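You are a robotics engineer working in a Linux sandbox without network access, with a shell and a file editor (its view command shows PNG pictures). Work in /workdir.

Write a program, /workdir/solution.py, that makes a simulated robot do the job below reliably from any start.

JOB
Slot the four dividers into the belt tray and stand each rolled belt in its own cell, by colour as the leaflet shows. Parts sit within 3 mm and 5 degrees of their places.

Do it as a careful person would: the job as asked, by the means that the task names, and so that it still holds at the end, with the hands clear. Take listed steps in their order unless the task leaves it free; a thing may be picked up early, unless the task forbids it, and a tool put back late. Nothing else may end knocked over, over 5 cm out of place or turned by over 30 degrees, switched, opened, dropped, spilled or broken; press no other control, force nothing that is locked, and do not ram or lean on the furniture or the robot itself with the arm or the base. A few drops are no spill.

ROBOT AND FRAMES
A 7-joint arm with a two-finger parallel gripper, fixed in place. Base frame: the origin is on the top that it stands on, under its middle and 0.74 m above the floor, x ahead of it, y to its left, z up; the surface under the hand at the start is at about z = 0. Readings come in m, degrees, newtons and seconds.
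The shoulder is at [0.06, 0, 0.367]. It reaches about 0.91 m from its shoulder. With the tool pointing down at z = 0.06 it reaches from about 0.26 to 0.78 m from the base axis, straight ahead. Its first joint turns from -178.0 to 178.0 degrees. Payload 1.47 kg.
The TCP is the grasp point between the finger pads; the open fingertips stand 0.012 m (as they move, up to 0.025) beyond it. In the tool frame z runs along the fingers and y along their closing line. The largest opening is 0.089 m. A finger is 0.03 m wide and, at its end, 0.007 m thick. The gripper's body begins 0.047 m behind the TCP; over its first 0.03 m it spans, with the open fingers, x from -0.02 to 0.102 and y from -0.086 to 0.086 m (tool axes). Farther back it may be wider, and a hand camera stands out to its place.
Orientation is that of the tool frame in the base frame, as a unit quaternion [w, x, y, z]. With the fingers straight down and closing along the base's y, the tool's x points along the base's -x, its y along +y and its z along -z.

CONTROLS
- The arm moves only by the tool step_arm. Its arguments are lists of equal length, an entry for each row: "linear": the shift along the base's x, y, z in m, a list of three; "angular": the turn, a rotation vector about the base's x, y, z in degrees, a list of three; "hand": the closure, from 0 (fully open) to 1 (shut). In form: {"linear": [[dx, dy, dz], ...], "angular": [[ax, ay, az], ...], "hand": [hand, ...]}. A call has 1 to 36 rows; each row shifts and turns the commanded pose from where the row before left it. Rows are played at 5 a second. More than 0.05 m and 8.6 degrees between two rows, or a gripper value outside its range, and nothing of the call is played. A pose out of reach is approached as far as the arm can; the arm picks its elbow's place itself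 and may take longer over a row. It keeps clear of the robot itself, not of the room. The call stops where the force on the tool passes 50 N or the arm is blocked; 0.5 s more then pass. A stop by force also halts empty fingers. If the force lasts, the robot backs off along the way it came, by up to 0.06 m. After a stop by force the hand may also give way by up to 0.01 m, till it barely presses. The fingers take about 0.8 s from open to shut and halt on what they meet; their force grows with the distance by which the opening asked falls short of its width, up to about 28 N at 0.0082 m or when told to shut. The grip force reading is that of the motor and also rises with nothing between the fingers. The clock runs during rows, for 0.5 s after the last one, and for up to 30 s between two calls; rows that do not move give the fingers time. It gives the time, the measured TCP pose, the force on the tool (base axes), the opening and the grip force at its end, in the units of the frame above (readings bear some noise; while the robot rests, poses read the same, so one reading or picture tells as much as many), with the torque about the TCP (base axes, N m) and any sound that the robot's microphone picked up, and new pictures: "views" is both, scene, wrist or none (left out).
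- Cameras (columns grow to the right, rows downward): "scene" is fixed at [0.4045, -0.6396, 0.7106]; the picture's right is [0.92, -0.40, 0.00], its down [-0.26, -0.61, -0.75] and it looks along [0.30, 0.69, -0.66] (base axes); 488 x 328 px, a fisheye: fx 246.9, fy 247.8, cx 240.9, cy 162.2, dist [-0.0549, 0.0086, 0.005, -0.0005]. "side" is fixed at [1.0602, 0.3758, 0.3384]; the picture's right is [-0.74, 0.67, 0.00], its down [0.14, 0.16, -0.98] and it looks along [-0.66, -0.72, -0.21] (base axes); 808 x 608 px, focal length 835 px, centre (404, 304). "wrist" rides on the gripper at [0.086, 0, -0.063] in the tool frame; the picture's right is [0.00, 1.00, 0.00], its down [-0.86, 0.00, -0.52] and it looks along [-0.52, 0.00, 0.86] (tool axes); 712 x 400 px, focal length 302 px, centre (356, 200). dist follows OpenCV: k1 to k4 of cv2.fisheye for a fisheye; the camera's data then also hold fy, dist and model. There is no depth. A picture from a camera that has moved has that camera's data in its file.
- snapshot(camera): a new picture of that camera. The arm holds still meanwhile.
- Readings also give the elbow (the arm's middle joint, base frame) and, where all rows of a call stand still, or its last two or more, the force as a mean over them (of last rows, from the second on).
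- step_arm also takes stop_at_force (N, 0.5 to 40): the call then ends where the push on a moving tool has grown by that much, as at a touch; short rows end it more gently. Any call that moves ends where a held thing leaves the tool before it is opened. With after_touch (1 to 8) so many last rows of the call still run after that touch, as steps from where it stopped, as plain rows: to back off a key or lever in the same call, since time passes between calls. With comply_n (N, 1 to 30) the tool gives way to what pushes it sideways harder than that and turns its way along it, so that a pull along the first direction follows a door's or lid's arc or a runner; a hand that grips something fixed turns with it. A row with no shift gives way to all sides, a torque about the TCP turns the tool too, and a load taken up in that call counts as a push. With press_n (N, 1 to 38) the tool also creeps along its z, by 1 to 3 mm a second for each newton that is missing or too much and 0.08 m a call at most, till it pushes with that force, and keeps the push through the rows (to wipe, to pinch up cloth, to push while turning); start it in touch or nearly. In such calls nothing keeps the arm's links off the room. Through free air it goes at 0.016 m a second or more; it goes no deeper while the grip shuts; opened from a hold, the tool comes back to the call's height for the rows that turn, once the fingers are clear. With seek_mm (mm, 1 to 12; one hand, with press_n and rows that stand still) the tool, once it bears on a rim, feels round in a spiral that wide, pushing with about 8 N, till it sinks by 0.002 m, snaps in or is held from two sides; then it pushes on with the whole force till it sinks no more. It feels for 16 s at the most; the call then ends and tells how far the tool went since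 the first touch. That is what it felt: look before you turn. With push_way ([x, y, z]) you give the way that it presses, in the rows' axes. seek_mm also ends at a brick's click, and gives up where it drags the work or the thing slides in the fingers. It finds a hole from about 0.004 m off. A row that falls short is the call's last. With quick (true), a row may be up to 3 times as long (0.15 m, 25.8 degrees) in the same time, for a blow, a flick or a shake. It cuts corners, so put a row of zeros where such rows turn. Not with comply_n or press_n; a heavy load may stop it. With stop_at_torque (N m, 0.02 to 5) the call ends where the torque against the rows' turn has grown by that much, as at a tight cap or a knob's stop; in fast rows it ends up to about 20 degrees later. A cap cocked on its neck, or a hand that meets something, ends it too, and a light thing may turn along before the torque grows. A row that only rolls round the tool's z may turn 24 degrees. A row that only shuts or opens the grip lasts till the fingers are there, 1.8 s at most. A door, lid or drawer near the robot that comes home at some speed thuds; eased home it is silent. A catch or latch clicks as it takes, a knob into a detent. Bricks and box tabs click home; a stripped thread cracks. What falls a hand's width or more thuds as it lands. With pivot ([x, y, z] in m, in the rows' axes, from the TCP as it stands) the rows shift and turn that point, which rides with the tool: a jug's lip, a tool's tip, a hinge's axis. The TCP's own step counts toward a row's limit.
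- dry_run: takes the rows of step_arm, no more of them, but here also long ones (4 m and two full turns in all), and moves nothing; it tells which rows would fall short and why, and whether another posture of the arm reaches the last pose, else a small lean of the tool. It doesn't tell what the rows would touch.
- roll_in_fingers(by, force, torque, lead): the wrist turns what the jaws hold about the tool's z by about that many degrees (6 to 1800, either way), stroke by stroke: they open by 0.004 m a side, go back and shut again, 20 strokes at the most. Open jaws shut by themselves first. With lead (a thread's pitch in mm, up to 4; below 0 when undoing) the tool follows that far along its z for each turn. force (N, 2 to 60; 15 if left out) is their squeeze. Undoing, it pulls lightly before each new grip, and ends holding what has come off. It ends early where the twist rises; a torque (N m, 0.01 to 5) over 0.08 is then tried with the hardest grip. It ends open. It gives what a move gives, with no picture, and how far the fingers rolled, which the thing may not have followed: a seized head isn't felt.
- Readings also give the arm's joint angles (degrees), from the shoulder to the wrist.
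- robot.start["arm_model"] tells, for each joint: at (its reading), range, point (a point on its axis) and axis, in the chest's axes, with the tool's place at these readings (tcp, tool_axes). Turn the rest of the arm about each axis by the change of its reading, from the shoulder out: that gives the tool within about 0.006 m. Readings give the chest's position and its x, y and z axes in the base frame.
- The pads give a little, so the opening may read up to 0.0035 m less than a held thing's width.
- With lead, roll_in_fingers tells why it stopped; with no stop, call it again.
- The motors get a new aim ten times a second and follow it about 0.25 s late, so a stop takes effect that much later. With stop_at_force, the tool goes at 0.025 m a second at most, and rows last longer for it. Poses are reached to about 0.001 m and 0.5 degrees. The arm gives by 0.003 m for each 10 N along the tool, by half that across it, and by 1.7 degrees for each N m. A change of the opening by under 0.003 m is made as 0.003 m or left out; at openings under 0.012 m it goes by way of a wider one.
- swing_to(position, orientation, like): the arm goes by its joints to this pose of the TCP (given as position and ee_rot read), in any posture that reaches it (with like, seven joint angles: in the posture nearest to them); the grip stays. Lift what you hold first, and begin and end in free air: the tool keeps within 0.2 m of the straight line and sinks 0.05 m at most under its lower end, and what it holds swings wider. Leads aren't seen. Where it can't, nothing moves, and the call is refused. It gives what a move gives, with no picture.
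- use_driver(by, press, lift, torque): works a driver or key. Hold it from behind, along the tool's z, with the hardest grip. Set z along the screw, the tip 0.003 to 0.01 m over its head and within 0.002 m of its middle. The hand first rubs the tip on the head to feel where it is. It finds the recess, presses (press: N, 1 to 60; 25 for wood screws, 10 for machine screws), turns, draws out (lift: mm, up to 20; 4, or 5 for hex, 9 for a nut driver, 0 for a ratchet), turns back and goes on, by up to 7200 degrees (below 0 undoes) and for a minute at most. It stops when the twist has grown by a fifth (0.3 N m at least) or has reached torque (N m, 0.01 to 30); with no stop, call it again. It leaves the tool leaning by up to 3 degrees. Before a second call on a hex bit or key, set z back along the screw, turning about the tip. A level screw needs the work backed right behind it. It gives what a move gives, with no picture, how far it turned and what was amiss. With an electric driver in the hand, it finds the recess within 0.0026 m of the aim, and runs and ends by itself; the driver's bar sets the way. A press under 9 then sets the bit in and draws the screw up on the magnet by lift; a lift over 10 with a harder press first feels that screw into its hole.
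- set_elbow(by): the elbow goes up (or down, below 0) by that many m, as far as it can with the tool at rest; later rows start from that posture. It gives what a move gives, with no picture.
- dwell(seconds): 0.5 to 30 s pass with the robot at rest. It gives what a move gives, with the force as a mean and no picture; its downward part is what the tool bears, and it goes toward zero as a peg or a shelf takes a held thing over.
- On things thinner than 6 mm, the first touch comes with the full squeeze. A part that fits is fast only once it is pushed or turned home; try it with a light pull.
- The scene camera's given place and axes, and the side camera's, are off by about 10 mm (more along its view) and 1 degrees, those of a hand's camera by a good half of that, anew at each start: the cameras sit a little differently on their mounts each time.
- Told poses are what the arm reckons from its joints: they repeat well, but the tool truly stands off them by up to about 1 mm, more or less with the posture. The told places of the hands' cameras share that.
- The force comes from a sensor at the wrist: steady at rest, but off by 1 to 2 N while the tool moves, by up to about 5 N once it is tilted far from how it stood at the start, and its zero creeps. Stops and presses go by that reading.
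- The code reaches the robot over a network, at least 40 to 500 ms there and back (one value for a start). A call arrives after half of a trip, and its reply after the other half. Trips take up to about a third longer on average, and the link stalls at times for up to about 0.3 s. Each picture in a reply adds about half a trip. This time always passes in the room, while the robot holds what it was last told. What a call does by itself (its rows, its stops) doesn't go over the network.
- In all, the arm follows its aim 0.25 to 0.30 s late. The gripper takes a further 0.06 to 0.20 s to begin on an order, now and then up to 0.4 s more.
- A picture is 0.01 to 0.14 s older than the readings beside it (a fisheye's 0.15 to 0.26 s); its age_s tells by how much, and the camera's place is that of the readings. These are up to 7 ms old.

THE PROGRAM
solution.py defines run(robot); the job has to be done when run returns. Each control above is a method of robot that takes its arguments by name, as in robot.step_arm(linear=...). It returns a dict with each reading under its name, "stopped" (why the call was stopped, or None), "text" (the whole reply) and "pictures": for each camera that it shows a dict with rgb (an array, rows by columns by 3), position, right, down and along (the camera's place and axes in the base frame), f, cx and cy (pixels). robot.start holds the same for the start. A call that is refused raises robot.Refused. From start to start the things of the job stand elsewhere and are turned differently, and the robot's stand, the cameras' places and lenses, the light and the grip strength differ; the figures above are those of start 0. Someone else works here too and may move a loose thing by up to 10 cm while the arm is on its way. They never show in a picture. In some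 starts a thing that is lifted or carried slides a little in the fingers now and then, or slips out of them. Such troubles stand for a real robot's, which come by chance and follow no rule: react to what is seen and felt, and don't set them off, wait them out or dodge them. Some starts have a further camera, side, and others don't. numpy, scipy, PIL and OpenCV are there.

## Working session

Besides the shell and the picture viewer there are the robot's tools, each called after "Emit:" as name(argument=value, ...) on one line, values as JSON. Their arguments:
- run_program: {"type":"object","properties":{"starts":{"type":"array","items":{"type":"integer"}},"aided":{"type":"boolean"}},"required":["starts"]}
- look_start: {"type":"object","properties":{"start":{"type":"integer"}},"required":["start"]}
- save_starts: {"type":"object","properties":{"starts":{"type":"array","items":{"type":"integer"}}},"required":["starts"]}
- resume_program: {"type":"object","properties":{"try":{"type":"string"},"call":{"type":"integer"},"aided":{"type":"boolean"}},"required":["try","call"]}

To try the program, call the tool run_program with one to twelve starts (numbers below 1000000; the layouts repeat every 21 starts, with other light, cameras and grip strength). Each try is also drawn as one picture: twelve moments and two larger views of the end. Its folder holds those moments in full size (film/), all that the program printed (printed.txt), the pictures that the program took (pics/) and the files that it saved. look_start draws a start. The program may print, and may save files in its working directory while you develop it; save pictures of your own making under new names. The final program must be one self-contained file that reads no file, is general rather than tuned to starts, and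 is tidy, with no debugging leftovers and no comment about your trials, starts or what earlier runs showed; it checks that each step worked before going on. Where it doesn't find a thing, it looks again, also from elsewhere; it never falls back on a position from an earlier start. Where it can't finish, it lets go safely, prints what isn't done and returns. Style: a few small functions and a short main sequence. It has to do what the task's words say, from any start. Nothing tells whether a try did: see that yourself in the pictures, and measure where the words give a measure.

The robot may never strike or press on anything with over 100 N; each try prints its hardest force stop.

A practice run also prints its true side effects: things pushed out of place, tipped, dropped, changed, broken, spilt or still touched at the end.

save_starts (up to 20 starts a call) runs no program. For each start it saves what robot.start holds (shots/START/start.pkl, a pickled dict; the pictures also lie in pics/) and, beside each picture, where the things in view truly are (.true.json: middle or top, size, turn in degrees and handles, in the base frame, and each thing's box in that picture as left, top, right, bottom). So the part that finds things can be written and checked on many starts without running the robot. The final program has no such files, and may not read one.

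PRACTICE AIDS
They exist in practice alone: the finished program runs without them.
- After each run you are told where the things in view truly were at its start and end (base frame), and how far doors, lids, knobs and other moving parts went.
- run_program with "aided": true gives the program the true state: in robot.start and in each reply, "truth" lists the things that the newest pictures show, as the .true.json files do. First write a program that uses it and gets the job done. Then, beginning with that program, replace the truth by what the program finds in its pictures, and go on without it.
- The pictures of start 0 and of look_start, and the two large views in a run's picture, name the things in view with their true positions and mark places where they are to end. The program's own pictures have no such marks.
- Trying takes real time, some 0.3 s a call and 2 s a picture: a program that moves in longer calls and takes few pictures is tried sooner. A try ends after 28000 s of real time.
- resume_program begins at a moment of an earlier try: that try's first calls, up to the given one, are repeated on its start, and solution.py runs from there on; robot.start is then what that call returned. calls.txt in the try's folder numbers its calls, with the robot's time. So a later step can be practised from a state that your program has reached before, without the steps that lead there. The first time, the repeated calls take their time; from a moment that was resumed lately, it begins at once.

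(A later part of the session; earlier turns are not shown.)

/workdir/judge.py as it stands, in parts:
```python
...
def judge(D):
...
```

View /workdir/runs/036_start714/film.png

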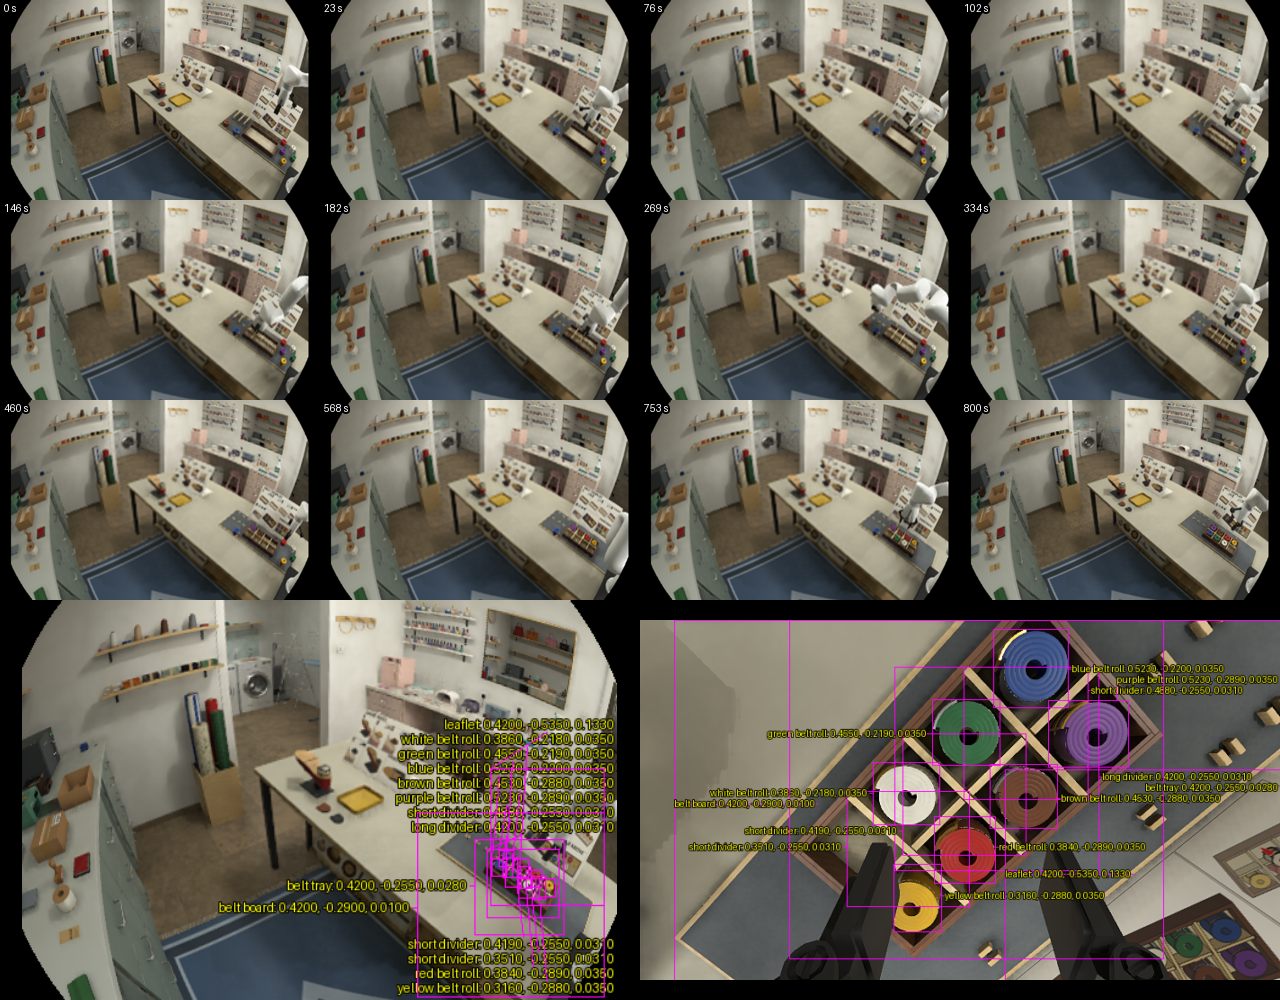

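```bash
cd /workdir && cat > judge7.py <<'EOF'
import io,contextlib
with contextlib.redirect_stdout(io.StringIO()): from judge import judge
D={689:"255 370 -90|255 370 -90|255 439 0|256 370 0|255 301 0|288 473 -151|288 405 -151|288 336 -152|288 267 -151|220 474 -153|219 404 -151|219 336 -152",
706:"255 420 -90|255 420 -90|255 489 0|255 420 0|254 351 0|288 522 -151|289 454 -150|288 386 -152|288 317 -154|219 523 -151|219 454 -151|219 385 -150",
707:"255 371 -90|255 371 -90|255 440 0|255 371 0|255 302 0|287 475 -150|288 406 -150|287 337 -150|287 268 -151|219 474 -151|218 406 -154|219 336 -151",
708:"255 421 -90|255 421 -90|255 490 0|255 421 0|254 352 0|287 524 -150|288 455 -151|287 386 -151|287 316 -154|219 524 -149|219 455 -150|218 386 -151",
709:"255 420 -90|256 420 -90|256 489 0|256 420 0|256 351 0|288 524 -151|288 454 -150|288 385 -151|288 316 -151|219 523 -150|218 454 -154|218 385 -152",
710:"255 370 -90|255 370 -90|255 440 0|255 371 0|255 302 0|287 474 -151|287 405 -152|287 337 -151|287 267 -154|220 475 -152|219 405 -151|219 336 -152",
711:"420 -255 -180|420 -255 -180|489 -255 90|420 -255 -90|351 -256 -90|524 -287 119|454 -287 120|386 -287 119|317 -288 119|524 -218 119|454 -218 119|385 -219 119",
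712:"255 370 -90|255 370 -90|255 440 0|255 371 0|256 301 0|288 474 -151|287 405 -154|287 336 -150|288 267 -153|218 473 -150|218 404 -153|219 335 -150",
713:"255 420 -90|255 421 -90|255 490 0|256 421 0|255 352 0|286 524 -154|288 456 -151|288 387 -150|288 317 -150|218 523 -151|219 456 -153|219 387 -153",
714:"420 -255 180|420 -255 180|488 -255 90|419 -255 -90|351 -255 -90|523 -289 118|453 -288 118|384 -289 118|316 -288 119|523 -220 117|455 -219 120|386 -218 118",
715:"255 370 -90|255 370 -90|255 440 0|256 371 0|255 302 0|288 473 -151|289 405 -151|288 336 -151|289 267 -151|219 473 -151|219 404 -151|220 335 -151",
716:"420 -255 180|421 -255 180|490 -255 90|421 -255 -90|352 -254 -90|524 -288 119|455 -287 119|387 -287 120|318 -288 120|524 -218 120|455 -219 119|387 -219 118"}
judge(D)
EOF
python judge7.py
```

```text
689 div 1.0 mm  roll axis 2.1 mm  roll box-centre 1.6 mm  turn 2
706 div 1.0 mm  roll axis 1.8 mm  roll box-centre 2.1 mm  turn 3
707 div 0.0 mm  roll axis 1.3 mm  roll box-centre 2.5 mm  turn 3
708 div 1.0 mm  roll axis 1.1 mm  roll box-centre 2.9 mm  turn 3
709 div 1.0 mm  roll axis 1.3 mm  roll box-centre 2.5 mm  turn 3
710 div 1.0 mm  roll axis 2.7 mm  roll box-centre 2.9 mm  turn 3
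711 div 1.0 mm  roll axis 1.3 mm  roll box-centre 2.5 mm  turn 1
712 div 1.0 mm  roll axis 1.3 mm  roll box-centre 2.5 mm  turn 3
713 div 1.4 mm  roll axis 2.2 mm  roll box-centre 3.5 mm  turn 3
714 div 1.0 mm  roll axis 2.1 mm  roll box-centre 2.5 mm  turn 2
715 div 1.4 mm  roll axis 2.1 mm  roll box-centre 1.6 mm  turn 0
716 div 1.4 mm  roll axis 2.2 mm  roll box-centre 2.9 mm  turn 1
mean axis offset [-0.6  0.6] sd [0.74 0.65]
```

Emit:
run_program(starts=[717,718,719,720,721,722,723,724,725,726], aided=false)

```text
start 717: the program ran to its end; ended at 630 s after 339 calls; force stops 0; side effects: none; picture: runs/037_start717/film.png
truly, at the start (base frame, m): long divider middle [0.576, 0.018, 0.025], turned -135.0 degrees; short divider middle [0.675, 0.188, 0.025], turned -45.0 degrees; short divider middle [0.711, 0.223, 0.025], turned -45.0 degrees; short divider middle [0.746, 0.258, 0.025], turned -45.0 degrees; purple belt roll middle [0.356, -0.052, 0.029], turned 165.0 degrees; brown belt roll middle [0.601, 0.409, 0.026], turned -124.0 degrees; red belt roll middle [0.423, -0.112, 0.029], turned 159.0 degrees; yellow belt roll middle [0.268, -0.012, 0.029], turned 142.0 degrees; blue belt roll middle [0.581, 0.295, 0.029], turned 177.0 degrees; green belt roll middle [0.295, -0.112, 0.029], turned -175.0 degrees; white belt roll middle [0.366, -0.208, 0.029], turned -92.0 degrees; leaflet middle [0.675, -0.081, 0.133], turned -135.0 degrees; belt tray middle [0.477, 0.117, 0.028], turned -135.0 degrees; belt board middle [0.502, 0.092, 0.01], turned -135.0 degrees
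truly, at the end (base frame, m): long divider middle [0.478, 0.117, 0.031], turned -135.0 degrees; short divider middle [0.526, 0.165, 0.031], turned 135.0 degrees; short divider middle [0.478, 0.116, 0.031], turned 135.0 degrees; short divider middle [0.429, 0.068, 0.031], turned -45.0 degrees; purple belt roll middle [0.574, 0.166, 0.035], turned 164.0 degrees; brown belt roll middle [0.525, 0.117, 0.035], turned 166.0 degrees; red belt roll middle [0.475, 0.069, 0.035], turned 164.0 degrees; yellow belt roll middle [0.428, 0.02, 0.035], turned 164.0 degrees; blue belt roll middle [0.524, 0.215, 0.035], turned 164.0 degrees; green belt roll middle [0.476, 0.166, 0.035], turned 163.0 degrees; white belt roll middle [0.427, 0.118, 0.035], turned 164.0 degrees; belt tray middle [0.477, 0.117, 0.028], turned -135.0 degrees; belt board middle [0.502, 0.092, 0.01], turned -135.0 degrees; leaflet middle [0.675, -0.081, 0.133], turned -135.0 degrees
Going on, as the right short divider slipped out.

start 718: the program ran to its end; ended at 543 s after 342 calls; force stops 0; side effects: none; picture: runs/037_start718/film.png
truly, at the start (base frame, m): long divider middle [0.395, 0.42, 0.025], turned -90.0 degrees; short divider middle [0.345, 0.61, 0.025], turned 0.0 degrees; short divider middle [0.345, 0.66, 0.025], turned 0.0 degrees; short divider middle [0.345, 0.71, 0.025], turned 0.0 degrees; purple belt roll middle [0.306, 0.216, 0.029], turned 132.0 degrees; brown belt roll middle [0.2, 0.729, 0.029], turned -179.0 degrees; red belt roll middle [0.39, 0.237, 0.029], turned 97.0 degrees; yellow belt roll middle [0.198, 0.181, 0.029], turned -173.0 degrees; blue belt roll middle [0.136, 0.616, 0.026], turned 28.0 degrees; green belt roll middle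 [0.288, 0.129, 0.029], turned -130.0 degrees; white belt roll middle [0.378, 0.135, 0.029], turned -168.0 degrees; belt tray middle [0.255, 0.42, 0.028], turned -90.0 degrees; belt board middle [0.29, 0.42, 0.01], turned -90.0 degrees
truly, at the end (base frame, m): long divider middle [0.255, 0.42, 0.031], turned -90.0 degrees; short divider middle [0.255, 0.489, 0.031], turned 0.0 degrees; short divider middle [0.255, 0.42, 0.031], turned 0.0 degrees; short divider middle [0.255, 0.351, 0.031], turned 0.0 degrees; purple belt roll middle [0.287, 0.524, 0.035], turned -152.0 degrees; brown belt roll middle [0.287, 0.454, 0.035], turned -153.0 degrees; red belt roll middle [0.287, 0.386, 0.035], turned -154.0 degrees; yellow belt roll middle [0.288, 0.316, 0.035], turned -152.0 degrees; blue belt roll middle [0.218, 0.522, 0.035], turned -149.0 degrees; green belt roll middle [0.219, 0.454, 0.035], turned -151.0 degrees; white belt roll middle [0.219, 0.385, 0.035], turned -152.0 degrees; belt tray middle [0.255, 0.42, 0.028], turned -90.0 degrees; belt board middle [0.29, 0.42, 0.01], turned -90.0 degrees; leaflet middle [0.543, 0.416, 0.133], turned -92.0 degrees
Going on, as the brown belt isn't in its place yet.

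start 719: the program ran to its end; ended at 559 s after 325 calls; force stops 0; side effects: none; picture: runs/037_start719/film.png
truly, at the start (base frame, m): long divider middle [0.395, 0.42, 0.025], turned -90.0 degrees; short divider middle [0.345, 0.61, 0.025], turned 0.0 degrees; short divider middle [0.345, 0.66, 0.025], turned 0.0 degrees; short divider middle [0.345, 0.71, 0.025], turned 0.0 degrees; purple belt roll middle [0.282, 0.2, 0.029], turned 32.0 degrees; brown belt roll middle [0.196, 0.713, 0.029], turned -22.0 degrees; red belt roll middle [0.396, 0.211, 0.029], turned 92.0 degrees; yellow belt roll middle [0.198, 0.181, 0.029], turned -173.0 degrees; blue belt roll middle [0.154, 0.628, 0.029], turned 98.0 degrees; green belt roll middle [0.275, 0.114, 0.029], turned 52.0 degrees; white belt roll middle [0.368, 0.11, 0.029], turned -104.0 degrees; leaflet middle [0.539, 0.414, 0.133], turned -89.0 degrees; belt tray middle [0.255, 0.42, 0.028], turned -90.0 degrees; belt board middle [0.29, 0.42, 0.01], turned -90.0 degrees
truly, at the end (base frame, m): long divider middle [0.256, 0.42, 0.031], turned -90.0 degrees; short divider middle [0.256, 0.489, 0.031], turned 0.0 degrees; short divider middle [0.256, 0.42, 0.031], turned 0.0 degrees; short divider middle [0.256, 0.351, 0.031], turned 0.0 degrees; purple belt roll middle [0.288, 0.524, 0.035], turned -151.0 degrees; brown belt roll middle [0.288, 0.455, 0.035], turned -151.0 degrees; red belt roll middle [0.288, 0.385, 0.035], turned -153.0 degrees; yellow belt roll middle [0.288, 0.317, 0.035], turned -151.0 degrees; blue belt roll middle [0.22, 0.524, 0.035], turned -150.0 degrees; green belt roll middle [0.22, 0.454, 0.035], turned -152.0 degrees; white belt roll middle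 [0.219, 0.386, 0.035], turned -153.0 degrees; belt tray middle [0.255, 0.42, 0.028], turned -90.0 degrees; belt board middle [0.29, 0.42, 0.01], turned -90.0 degrees; leaflet middle [0.539, 0.414, 0.133], turned -89.0 degrees

start 720: the program ran to its end; ended at 561 s after 323 calls; force stops 0; side effects: none; picture: runs/037_start720/film.png
truly, at the start (base frame, m): long divider middle [0.395, 0.37, 0.025], turned -90.0 degrees; short divider middle [0.345, 0.56, 0.025], turned 0.0 degrees; short divider middle [0.345, 0.61, 0.025], turned 0.0 degrees; short divider middle [0.345, 0.66, 0.025], turned 0.0 degrees; purple belt roll middle [0.288, 0.165, 0.029], turned -150.0 degrees; brown belt roll middle [0.208, 0.654, 0.029], turned -125.0 degrees; red belt roll middle [0.379, 0.151, 0.029], turned 11.0 degrees; yellow belt roll middle [0.198, 0.131, 0.029], turned -173.0 degrees; blue belt roll middle [0.203, 0.569, 0.029], turned -138.0 degrees; green belt roll middle [0.288, 0.079, 0.029], turned -130.0 degrees; white belt roll middle [0.378, 0.059, 0.029], turned 89.0 degrees; belt tray middle [0.255, 0.37, 0.028], turned -90.0 degrees; belt board middle [0.29, 0.37, 0.01], turned -90.0 degrees; leaflet middle [0.535, 0.37, 0.133], turned -90.0 degrees
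truly, at the end (base frame, m): long divider middle [0.255, 0.37, 0.031], turned -90.0 degrees; short divider middle [0.256, 0.439, 0.031], turned 0.0 degrees; short divider middle [0.255, 0.37, 0.031], turned 0.0 degrees; short divider middle [0.256, 0.301, 0.031], turned 0.0 degrees; purple belt roll middle [0.288, 0.474, 0.035], turned -150.0 degrees; brown belt roll middle [0.289, 0.404, 0.035], turned -150.0 degrees; red belt roll middle [0.288, 0.335, 0.035], turned -151.0 degrees; yellow belt roll middle [0.288, 0.267, 0.035], turned -150.0 degrees; blue belt roll middle [0.22, 0.473, 0.035], turned -150.0 degrees; green belt roll middle [0.22, 0.404, 0.035], turned -151.0 degrees; white belt roll middle [0.219, 0.335, 0.035], turned -153.0 degrees; belt tray middle [0.255, 0.37, 0.028], turned -90.0 degrees; belt board middle [0.29, 0.37, 0.01], turned -90.0 degrees; leaflet middle [0.535, 0.37, 0.133], turned -90.0 degrees
Going on, as the purple belt has moved.

start 721: the program ran to its end; ended at 572 s after 356 calls; force stops 0; side effects: none; picture: runs/037_start721/film.png
truly, at the start (base frame, m): long divider middle [0.395, 0.32, 0.025], turned -90.0 degrees; short divider middle [0.345, 0.51, 0.025], turned 0.0 degrees; short divider middle [0.345, 0.56, 0.025], turned 0.0 degrees; short divider middle [0.345, 0.61, 0.025], turned 0.0 degrees; purple belt roll middle [0.288, 0.115, 0.029], turned -150.0 degrees; brown belt roll middle [0.184, 0.623, 0.029], turned 148.0 degrees; red belt roll middle [0.378, 0.12, 0.029], turned -156.0 degrees; yellow belt roll middle [0.198, 0.081, 0.029], turned -173.0 degrees; blue belt roll middle [0.169, 0.516, 0.029], turned 31.0 degrees; green belt roll middle [0.277, 0.03, 0.029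], turned -76.0 degrees; white belt roll middle [0.378, 0.035, 0.029], turned -168.0 degrees; leaflet middle [0.535, 0.32, 0.133], turned -90.0 degrees; belt tray middle [0.255, 0.32, 0.028], turned -90.0 degrees; belt board middle [0.29, 0.32, 0.01], turned -90.0 degrees
truly, at the end (base frame, m): long divider middle [0.255, 0.32, 0.031], turned -90.0 degrees; short divider middle [0.256, 0.389, 0.031], turned 0.0 degrees; short divider middle [0.256, 0.321, 0.031], turned 0.0 degrees; short divider middle [0.256, 0.251, 0.031], turned 0.0 degrees; purple belt roll middle [0.288, 0.424, 0.035], turned -152.0 degrees; brown belt roll middle [0.289, 0.355, 0.035], turned -151.0 degrees; red belt roll middle [0.288, 0.286, 0.035], turned -150.0 degrees; yellow belt roll middle [0.288, 0.217, 0.035], turned -153.0 degrees; blue belt roll middle [0.219, 0.424, 0.035], turned -151.0 degrees; green belt roll middle [0.219, 0.355, 0.035], turned -152.0 degrees; white belt roll middle [0.219, 0.286, 0.035], turned -151.0 degrees; belt tray middle [0.255, 0.32, 0.028], turned -90.0 degrees; belt board middle [0.29, 0.32, 0.01], turned -90.0 degrees; leaflet middle [0.535, 0.32, 0.133], turned -90.0 degrees
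Going on, as the yellow belt isn't in its place yet.

start 722: the program ran to its end; ended at 732 s after 356 calls; force stops 0; side effects: none; picture: runs/037_start722/film.png
truly, at the start (base frame, m): long divider middle [0.395, 0.42, 0.025], turned -90.0 degrees; short divider middle [0.345, 0.61, 0.025], turned 0.0 degrees; short divider middle [0.345, 0.66, 0.025], turned 0.0 degrees; short divider middle [0.345, 0.71, 0.025], turned 0.0 degrees; purple belt roll middle [0.288, 0.215, 0.029], turned -150.0 degrees; brown belt roll middle [0.147, 0.68, 0.029], turned -93.0 degrees; red belt roll middle [0.389, 0.208, 0.029], turned -122.0 degrees; yellow belt roll middle [0.198, 0.181, 0.029], turned -173.0 degrees; blue belt roll middle [0.135, 0.607, 0.026], turned 19.0 degrees; green belt roll middle [0.225, 0.101, 0.029], turned -72.0 degrees; white belt roll middle [0.306, 0.135, 0.029], turned -20.0 degrees; belt tray middle [0.255, 0.42, 0.028], turned -90.0 degrees; belt board middle [0.29, 0.42, 0.01], turned -90.0 degrees; leaflet middle [0.535, 0.42, 0.133], turned -90.0 degrees
truly, at the end (base frame, m): long divider middle [0.255, 0.42, 0.031], turned -90.0 degrees; short divider middle [0.255, 0.489, 0.031], turned 0.0 degrees; short divider middle [0.255, 0.42, 0.031], turned 0.0 degrees; short divider middle [0.255, 0.351, 0.031], turned 0.0 degrees; purple belt roll middle [0.288, 0.524, 0.035], turned -151.0 degrees; brown belt roll middle [0.289, 0.455, 0.035], turned -151.0 degrees; red belt roll middle [0.288, 0.386, 0.035], turned -153.0 degrees; yellow belt roll middle [0.288, 0.316, 0.035], turned -153.0 degrees; blue belt roll middle [0.219, 0.523, 0.035], turned -150.0 degrees; green belt roll middle [0.219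, 0.455, 0.035], turned -151.0 degrees; white belt roll middle [0.218, 0.385, 0.035], turned -151.0 degrees; belt tray middle [0.255, 0.42, 0.028], turned -90.0 degrees; belt board middle [0.29, 0.42, 0.01], turned -90.0 degrees; leaflet middle [0.535, 0.42, 0.133], turned -90.0 degrees

start 723: the program ran to its end; ended at 658 s after 406 calls; force stops 0; side effects: none; picture: runs/037_start723/film.png
truly, at the start (base frame, m): long divider middle [0.576, 0.018, 0.025], turned -135.0 degrees; short divider middle [0.675, 0.188, 0.025], turned -45.0 degrees; short divider middle [0.711, 0.223, 0.025], turned -45.0 degrees; short divider middle [0.746, 0.258, 0.025], turned -45.0 degrees; purple belt roll middle [0.357, -0.03, 0.029], turned 29.0 degrees; brown belt roll middle [0.638, 0.371, 0.029], turned 6.0 degrees; red belt roll middle [0.423, -0.112, 0.029], turned 159.0 degrees; yellow belt roll middle [0.268, -0.012, 0.029], turned 142.0 degrees; blue belt roll middle [0.581, 0.295, 0.029], turned 177.0 degrees; green belt roll middle [0.234, -0.09, 0.029], turned -64.0 degrees; white belt roll middle [0.363, -0.171, 0.029], turned 148.0 degrees; leaflet middle [0.675, -0.081, 0.133], turned -135.0 degrees; belt tray middle [0.477, 0.117, 0.028], turned -135.0 degrees; belt board middle [0.502, 0.092, 0.01], turned -135.0 degrees
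truly, at the end (base frame, m): long divider middle [0.477, 0.117, 0.031], turned -135.0 degrees; short divider middle [0.526, 0.165, 0.031], turned 135.0 degrees; short divider middle [0.477, 0.117, 0.031], turned 135.0 degrees; short divider middle [0.428, 0.068, 0.031], turned -45.0 degrees; purple belt roll middle [0.574, 0.166, 0.035], turned 164.0 degrees; brown belt roll middle [0.526, 0.118, 0.035], turned 164.0 degrees; red belt roll middle [0.476, 0.069, 0.035], turned 165.0 degrees; yellow belt roll middle [0.427, 0.021, 0.035], turned 162.0 degrees; blue belt roll middle [0.525, 0.216, 0.035], turned 163.0 degrees; green belt roll middle [0.475, 0.167, 0.035], turned 162.0 degrees; white belt roll middle [0.428, 0.118, 0.035], turned 164.0 degrees; belt tray middle [0.477, 0.117, 0.028], turned -135.0 degrees; belt board middle [0.502, 0.092, 0.01], turned -135.0 degrees; leaflet middle [0.675, -0.081, 0.133], turned -135.0 degrees
Going on, as the green belt isn't in its place yet.
Going on, as the blue belt slipped out.

start 724: the program ran to its end; ended at 654 s after 399 calls; force stops 0; side effects: none; picture: runs/037_start724/film.png
truly, at the start (base frame, m): long divider middle [0.395, 0.42, 0.025], turned -90.0 degrees; short divider middle [0.345, 0.61, 0.025], turned 0.0 degrees; short divider middle [0.345, 0.66, 0.025], turned 0.0 degrees; short divider middle [0.345, 0.71, 0.025], turned 0.0 degrees; purple belt roll middle [0.288, 0.215, 0.029], turned -150.0 degrees; brown belt roll middle [0.208, 0.704, 0.029], turned -125.0 degrees; red belt roll middle [0.378, 0.22, 0.029], turned -156.0 degrees; yellow belt roll middle [0.198, 0.181, 0.029], turned -173.0 degrees; blue belt roll middle [0.18, 0.623, 0.029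], turned 156.0 degrees; green belt roll middle [0.302, 0.122, 0.029], turned -158.0 degrees; white belt roll middle [0.389, 0.115, 0.029], turned -113.0 degrees; belt tray middle [0.255, 0.42, 0.028], turned -90.0 degrees; belt board middle [0.29, 0.42, 0.01], turned -90.0 degrees; leaflet middle [0.543, 0.376, 0.133], turned -89.0 degrees
truly, at the end (base frame, m): long divider middle [0.255, 0.42, 0.031], turned -90.0 degrees; short divider middle [0.255, 0.49, 0.031], turned 0.0 degrees; short divider middle [0.255, 0.421, 0.031], turned 0.0 degrees; short divider middle [0.255, 0.352, 0.031], turned 0.0 degrees; purple belt roll middle [0.289, 0.523, 0.035], turned -151.0 degrees; brown belt roll middle [0.288, 0.455, 0.035], turned -153.0 degrees; red belt roll middle [0.288, 0.386, 0.035], turned -151.0 degrees; yellow belt roll middle [0.289, 0.317, 0.035], turned -149.0 degrees; blue belt roll middle [0.219, 0.524, 0.035], turned -153.0 degrees; green belt roll middle [0.219, 0.455, 0.035], turned -151.0 degrees; white belt roll middle [0.219, 0.386, 0.035], turned -152.0 degrees; belt tray middle [0.255, 0.42, 0.028], turned -90.0 degrees; belt board middle [0.29, 0.42, 0.01], turned -90.0 degrees; leaflet middle [0.543, 0.376, 0.133], turned -89.0 degrees
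Going on, as the purple belt has moved.

start 725: the program ran to its end; ended at 675 s after 381 calls; force stops 0; side effects: none; picture: runs/037_start725/film.png
truly, at the start (base frame, m): long divider middle [0.42, -0.395, 0.025], turned 180.0 degrees; short divider middle [0.61, -0.345, 0.025], turned -90.0 degrees; short divider middle [0.66, -0.345, 0.025], turned -90.0 degrees; short divider middle [0.71, -0.345, 0.025], turned -90.0 degrees; purple belt roll middle [0.215, -0.288, 0.029], turned 120.0 degrees; brown belt roll middle [0.733, -0.208, 0.029], turned -66.0 degrees; red belt roll middle [0.22, -0.378, 0.029], turned 114.0 degrees; yellow belt roll middle [0.181, -0.198, 0.029], turned 97.0 degrees; blue belt roll middle [0.619, -0.203, 0.029], turned 132.0 degrees; green belt roll middle [0.129, -0.288, 0.029], turned 140.0 degrees; white belt roll middle [0.114, -0.403, 0.029], turned 123.0 degrees; leaflet middle [0.42, -0.535, 0.133], turned -180.0 degrees; belt board middle [0.42, -0.29, 0.01], turned 180.0 degrees; belt tray middle [0.42, -0.255, 0.028], turned 180.0 degrees
truly, at the end (base frame, m): long divider middle [0.42, -0.255, 0.031], turned 180.0 degrees; short divider middle [0.489, -0.255, 0.031], turned 90.0 degrees; short divider middle [0.42, -0.255, 0.031], turned -90.0 degrees; short divider middle [0.351, -0.255, 0.031], turned -90.0 degrees; purple belt roll middle [0.524, -0.288, 0.035], turned 117.0 degrees; brown belt roll middle [0.455, -0.288, 0.035], turned 120.0 degrees; red belt roll middle [0.386, -0.288, 0.035], turned 120.0 degrees; yellow belt roll middle [0.317, -0.288, 0.035], turned 120.0 degrees; blue belt roll middle [0.524, -0.219, 0.035], turned 122.0 degrees; green belt roll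 middle [0.456, -0.22, 0.035], turned 116.0 degrees; white belt roll middle [0.386, -0.219, 0.035], turned 117.0 degrees; belt tray middle [0.42, -0.255, 0.028], turned 180.0 degrees; belt board middle [0.42, -0.29, 0.01], turned 180.0 degrees; leaflet middle [0.42, -0.535, 0.133], turned -180.0 degrees
Going on, as the fingers missed the purple belt.
Going on, as the purple belt isn't in its place yet.
Going on, as the white belt isn't in its place yet.

start 726: the program ran to its end; ended at 554 s after 306 calls; force stops 0; side effects: none; picture: runs/037_start726/film.png
truly, at the start (base frame, m): long divider middle [0.42, -0.395, 0.025], turned 180.0 degrees; short divider middle [0.61, -0.345, 0.025], turned -90.0 degrees; short divider middle [0.66, -0.345, 0.025], turned -90.0 degrees; short divider middle [0.71, -0.345, 0.025], turned -90.0 degrees; purple belt roll middle [0.215, -0.288, 0.029], turned 120.0 degrees; brown belt roll middle [0.707, -0.131, 0.025], turned -21.0 degrees; red belt roll middle [0.213, -0.37, 0.029], turned 171.0 degrees; yellow belt roll middle [0.181, -0.198, 0.029], turned 97.0 degrees; blue belt roll middle [0.652, -0.22, 0.029], turned 18.0 degrees; green belt roll middle [0.114, -0.274, 0.029], turned -112.0 degrees; white belt roll middle [0.135, -0.378, 0.029], turned 102.0 degrees; belt tray middle [0.42, -0.255, 0.028], turned 180.0 degrees; belt board middle [0.42, -0.29, 0.01], turned 180.0 degrees; leaflet middle [0.42, -0.535, 0.133], turned 180.0 degrees
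truly, at the end (base frame, m): long divider middle [0.42, -0.255, 0.031], turned -180.0 degrees; short divider middle [0.489, -0.256, 0.031], turned 90.0 degrees; short divider middle [0.42, -0.256, 0.031], turned -90.0 degrees; short divider middle [0.351, -0.255, 0.031], turned -90.0 degrees; purple belt roll middle [0.524, -0.289, 0.035], turned 119.0 degrees; brown belt roll middle [0.454, -0.288, 0.035], turned 119.0 degrees; red belt roll middle [0.386, -0.289, 0.035], turned 119.0 degrees; yellow belt roll middle [0.317, -0.289, 0.035], turned 119.0 degrees; blue belt roll middle [0.524, -0.22, 0.035], turned 120.0 degrees; green belt roll middle [0.454, -0.22, 0.035], turned 119.0 degrees; white belt roll middle [0.386, -0.219, 0.035], turned 119.0 degrees; belt tray middle [0.42, -0.255, 0.028], turned -180.0 degrees; belt board middle [0.42, -0.29, 0.01], turned 180.0 degrees; leaflet middle [0.42, -0.535, 0.133], turned 180.0 degrees
```

```bash
cd /workdir; cat > judge8.py <<'EOF'
import io,contextlib
with contextlib.redirect_stdout(io.StringIO()): from judge import judge
D={717:"477 117 -135|478 117 -135|526 165 135|478 116 135|429 68 -45|574 166 164|525 117 166|475 69 164|428 20 164|524 215 164|476 166 163|427 118 164",
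718:"255 420 -90|255 420 -90|255 489 0|255 420 0|255 351 0|287 524 -152|287 454 -153|287 386 -154|288 316 -152|218 522 -149|219 454 -151|219 385 -152",
719:"255 420 -90|256 420 -90|256 489 0|256 420 0|256 351 0|288 524 -151|288 455 -151|288 385 -153|288 317 -151|220 524 -150|220 454 -152|219 386 -153",
720:"255 370 -90|255 370 -90|256 439 0|255 370 0|256 301 0|288 474 -150|289 404 -150|288 335 -151|288 267 -150|220 473 -150|220 404 -151|219 335 -153",
721:"255 320 -90|255 320 -90|256 389 0|256 321 0|256 251 0|288 424 -152|289 355 -151|288 286 -150|288 217 -153|219 424 -151|219 355 -152|219 286 -151",
722:"255 420 -90|255 420 -90|255 489 0|255 420 0|255 351 0|288 524 -151|289 455 -151|288 386 -153|288 316 -153|219 523 -150|219 455 -151|218 385 -151",
723:"477 117 -135|477 117 -135|526 165 135|477 117 135|428 68 -45|574 166 164|526 118 164|476 69 165|427 21 162|525 216 163|475 167 162|428 118 164",
724:"255 420 -90|255 420 -90|255 490 0|255 421 0|255 352 0|289 523 -151|288 455 -153|288 386 -151|289 317 -149|219 524 -153|219 455 -151|219 386 -152",
725:"420 -255 180|420 -255 180|489 -255 90|420 -255 -90|351 -255 -90|524 -288 117|455 -288 120|386 -288 120|317 -288 120|524 -219 122|456 -220 116|386 -219 117",
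726:"420 -255 -180|420 -255 -180|489 -256 90|420 -256 -90|351 -255 -90|524 -289 119|454 -288 119|386 -289 119|317 -289 119|524 -220 120|454 -220 119|386 -219 119"}
judge(D)
EOF
python judge8.py
cmp solution.py core_036.py && cmp solution.py runs/037_start726/solution.py && echo "solution.py is the file that ran"
echo "--- file access / aids / leftovers:"; grep -nE "open\(|pickle|truth|imread|imwrite|np\.load|np\.save|TODO|debug|start [0-9]" solution.py
echo "--- prints:"; grep -n "print(" solution.py
echo "--- comments:"; grep -n "#" solution.py | grep -v -- "-----" | cut -c1-150
echo "--- events:"; cat runs/036_*/printed.txt runs/037_*/printed.txt | sed -E 's/(purple|brown|red|yellow|white|green|blue) belt/belt/' | sort | uniq -c; echo "tries with slips:"; grep -l slipped runs/036_*/printed.txt runs/037_*/printed.txt
```

```text
717 div 1.4 mm  roll axis 1.9 mm  roll box-centre 2.2 mm  turn 2
718 div 0.0 mm  roll axis 1.0 mm  roll box-centre 2.9 mm  turn 3
719 div 1.0 mm  roll axis 2.1 mm  roll box-centre 1.6 mm  turn 2
720 div 1.0 mm  roll axis 1.9 mm  roll box-centre 1.6 mm  turn 2
721 div 1.4 mm  roll axis 2.1 mm  roll box-centre 1.6 mm  turn 2
722 div 0.0 mm  roll axis 2.1 mm  roll box-centre 2.5 mm  turn 2
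723 div 0.8 mm  roll axis 2.2 mm  roll box-centre 2.3 mm  turn 2
724 div 1.0 mm  roll axis 2.1 mm  roll box-centre 1.6 mm  turn 2
725 div 0.0 mm  roll axis 2.7 mm  roll box-centre 1.6 mm  turn 3
726 div 1.0 mm  roll axis 2.1 mm  roll box-centre 1.6 mm  turn 1
mean axis offset [-0.61  1.06] sd [0.55 0.58]
solution.py is the file that ran
--- file access / aids / leftovers:
--- prints:
1581:            print(f"Going on, as {trouble}.")
1607:        print("Not done: nothing is placed, as the tray and its leaflet weren't made out.")
1610:        print(f"Not done: {', '.join(left) or 'the last check'}.")
--- comments:
21:# The kit.
33:# The robot.
120:# A top face, a rectangle grown by a radius, with all that lies under it.
228:# Points on a shape's edges, the edges' directions, the ways off the shape across them,
229:# and the colour direction in which the shape stands out there (zero if unknown).
787:# The hand's pose in the part's frame, a lean of the whole hand that lasts only until the part is lifted,
788:# the part's width between the pads, and the opening with which the hand comes and goes.
899:        # Flat on the tray's front wall with the top edge standing out, where a finger gets under it.
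1065:    # ---- the tray, the board and the leaflet
1151:    # ---- the parts
1286:        # Down in its grooves a short divider is the right way up, though the crossing looks like its notch.
1569:            # From straight above, a divider up on the walls would look like one in its grooves.
--- events:
      4 Going on, as the belt has moved.
     11 Going on, as the belt isn't in its place yet.
      8 Going on, as the belt slipped out.
      5 Going on, as the fingers missed the belt.
      2 Going on, as the right short divider slipped out.
tries with slips:
runs/036_start708/printed.txt
runs/036_start709/printed.txt
runs/036_start714/printed.txt
runs/037_start717/printed.txt
runs/037_start723/printed.txt
```

View /workdir/runs/037_start725/film.png

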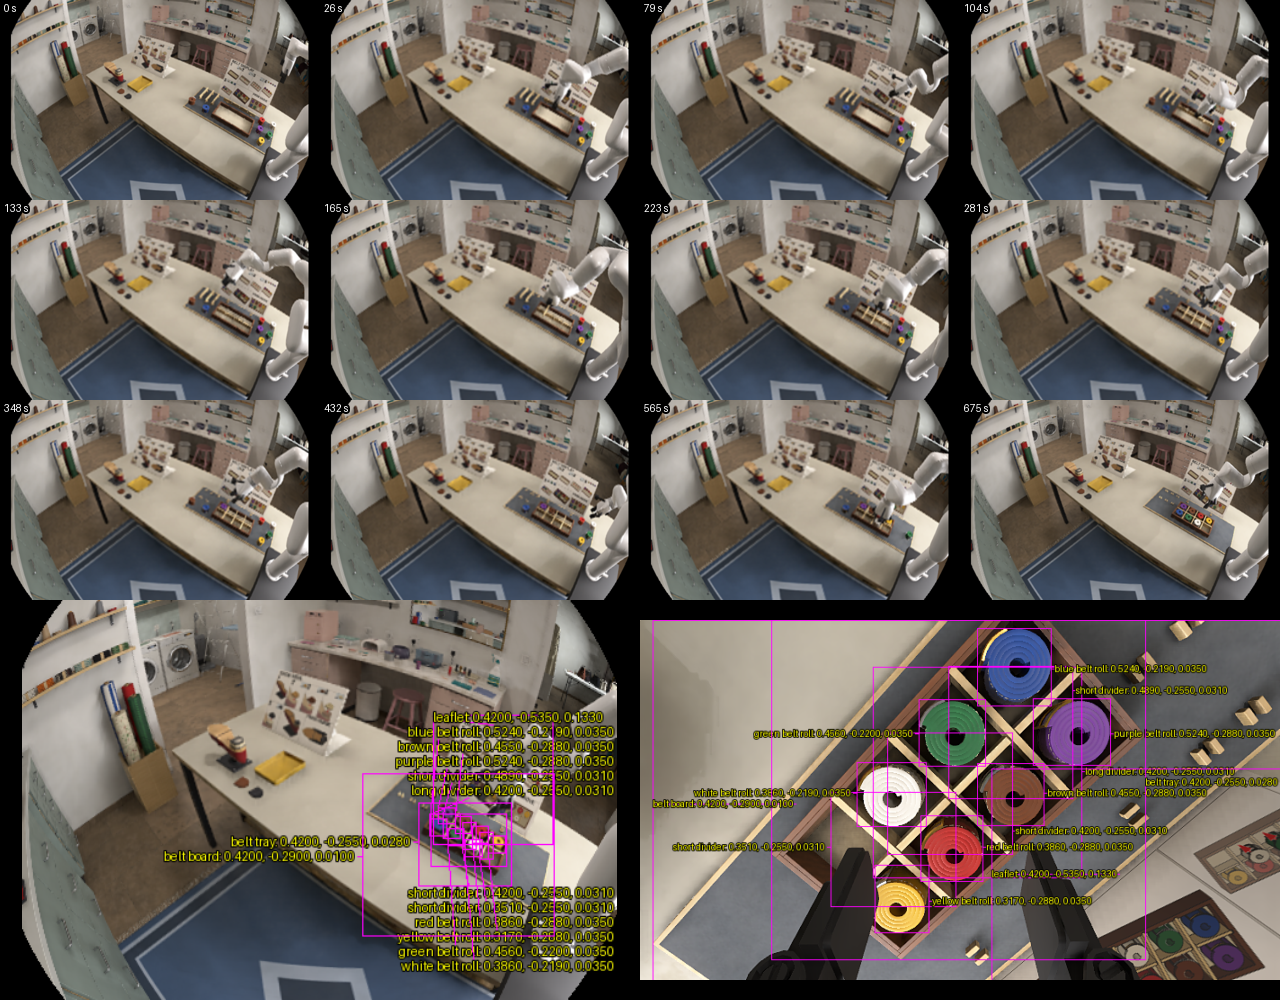

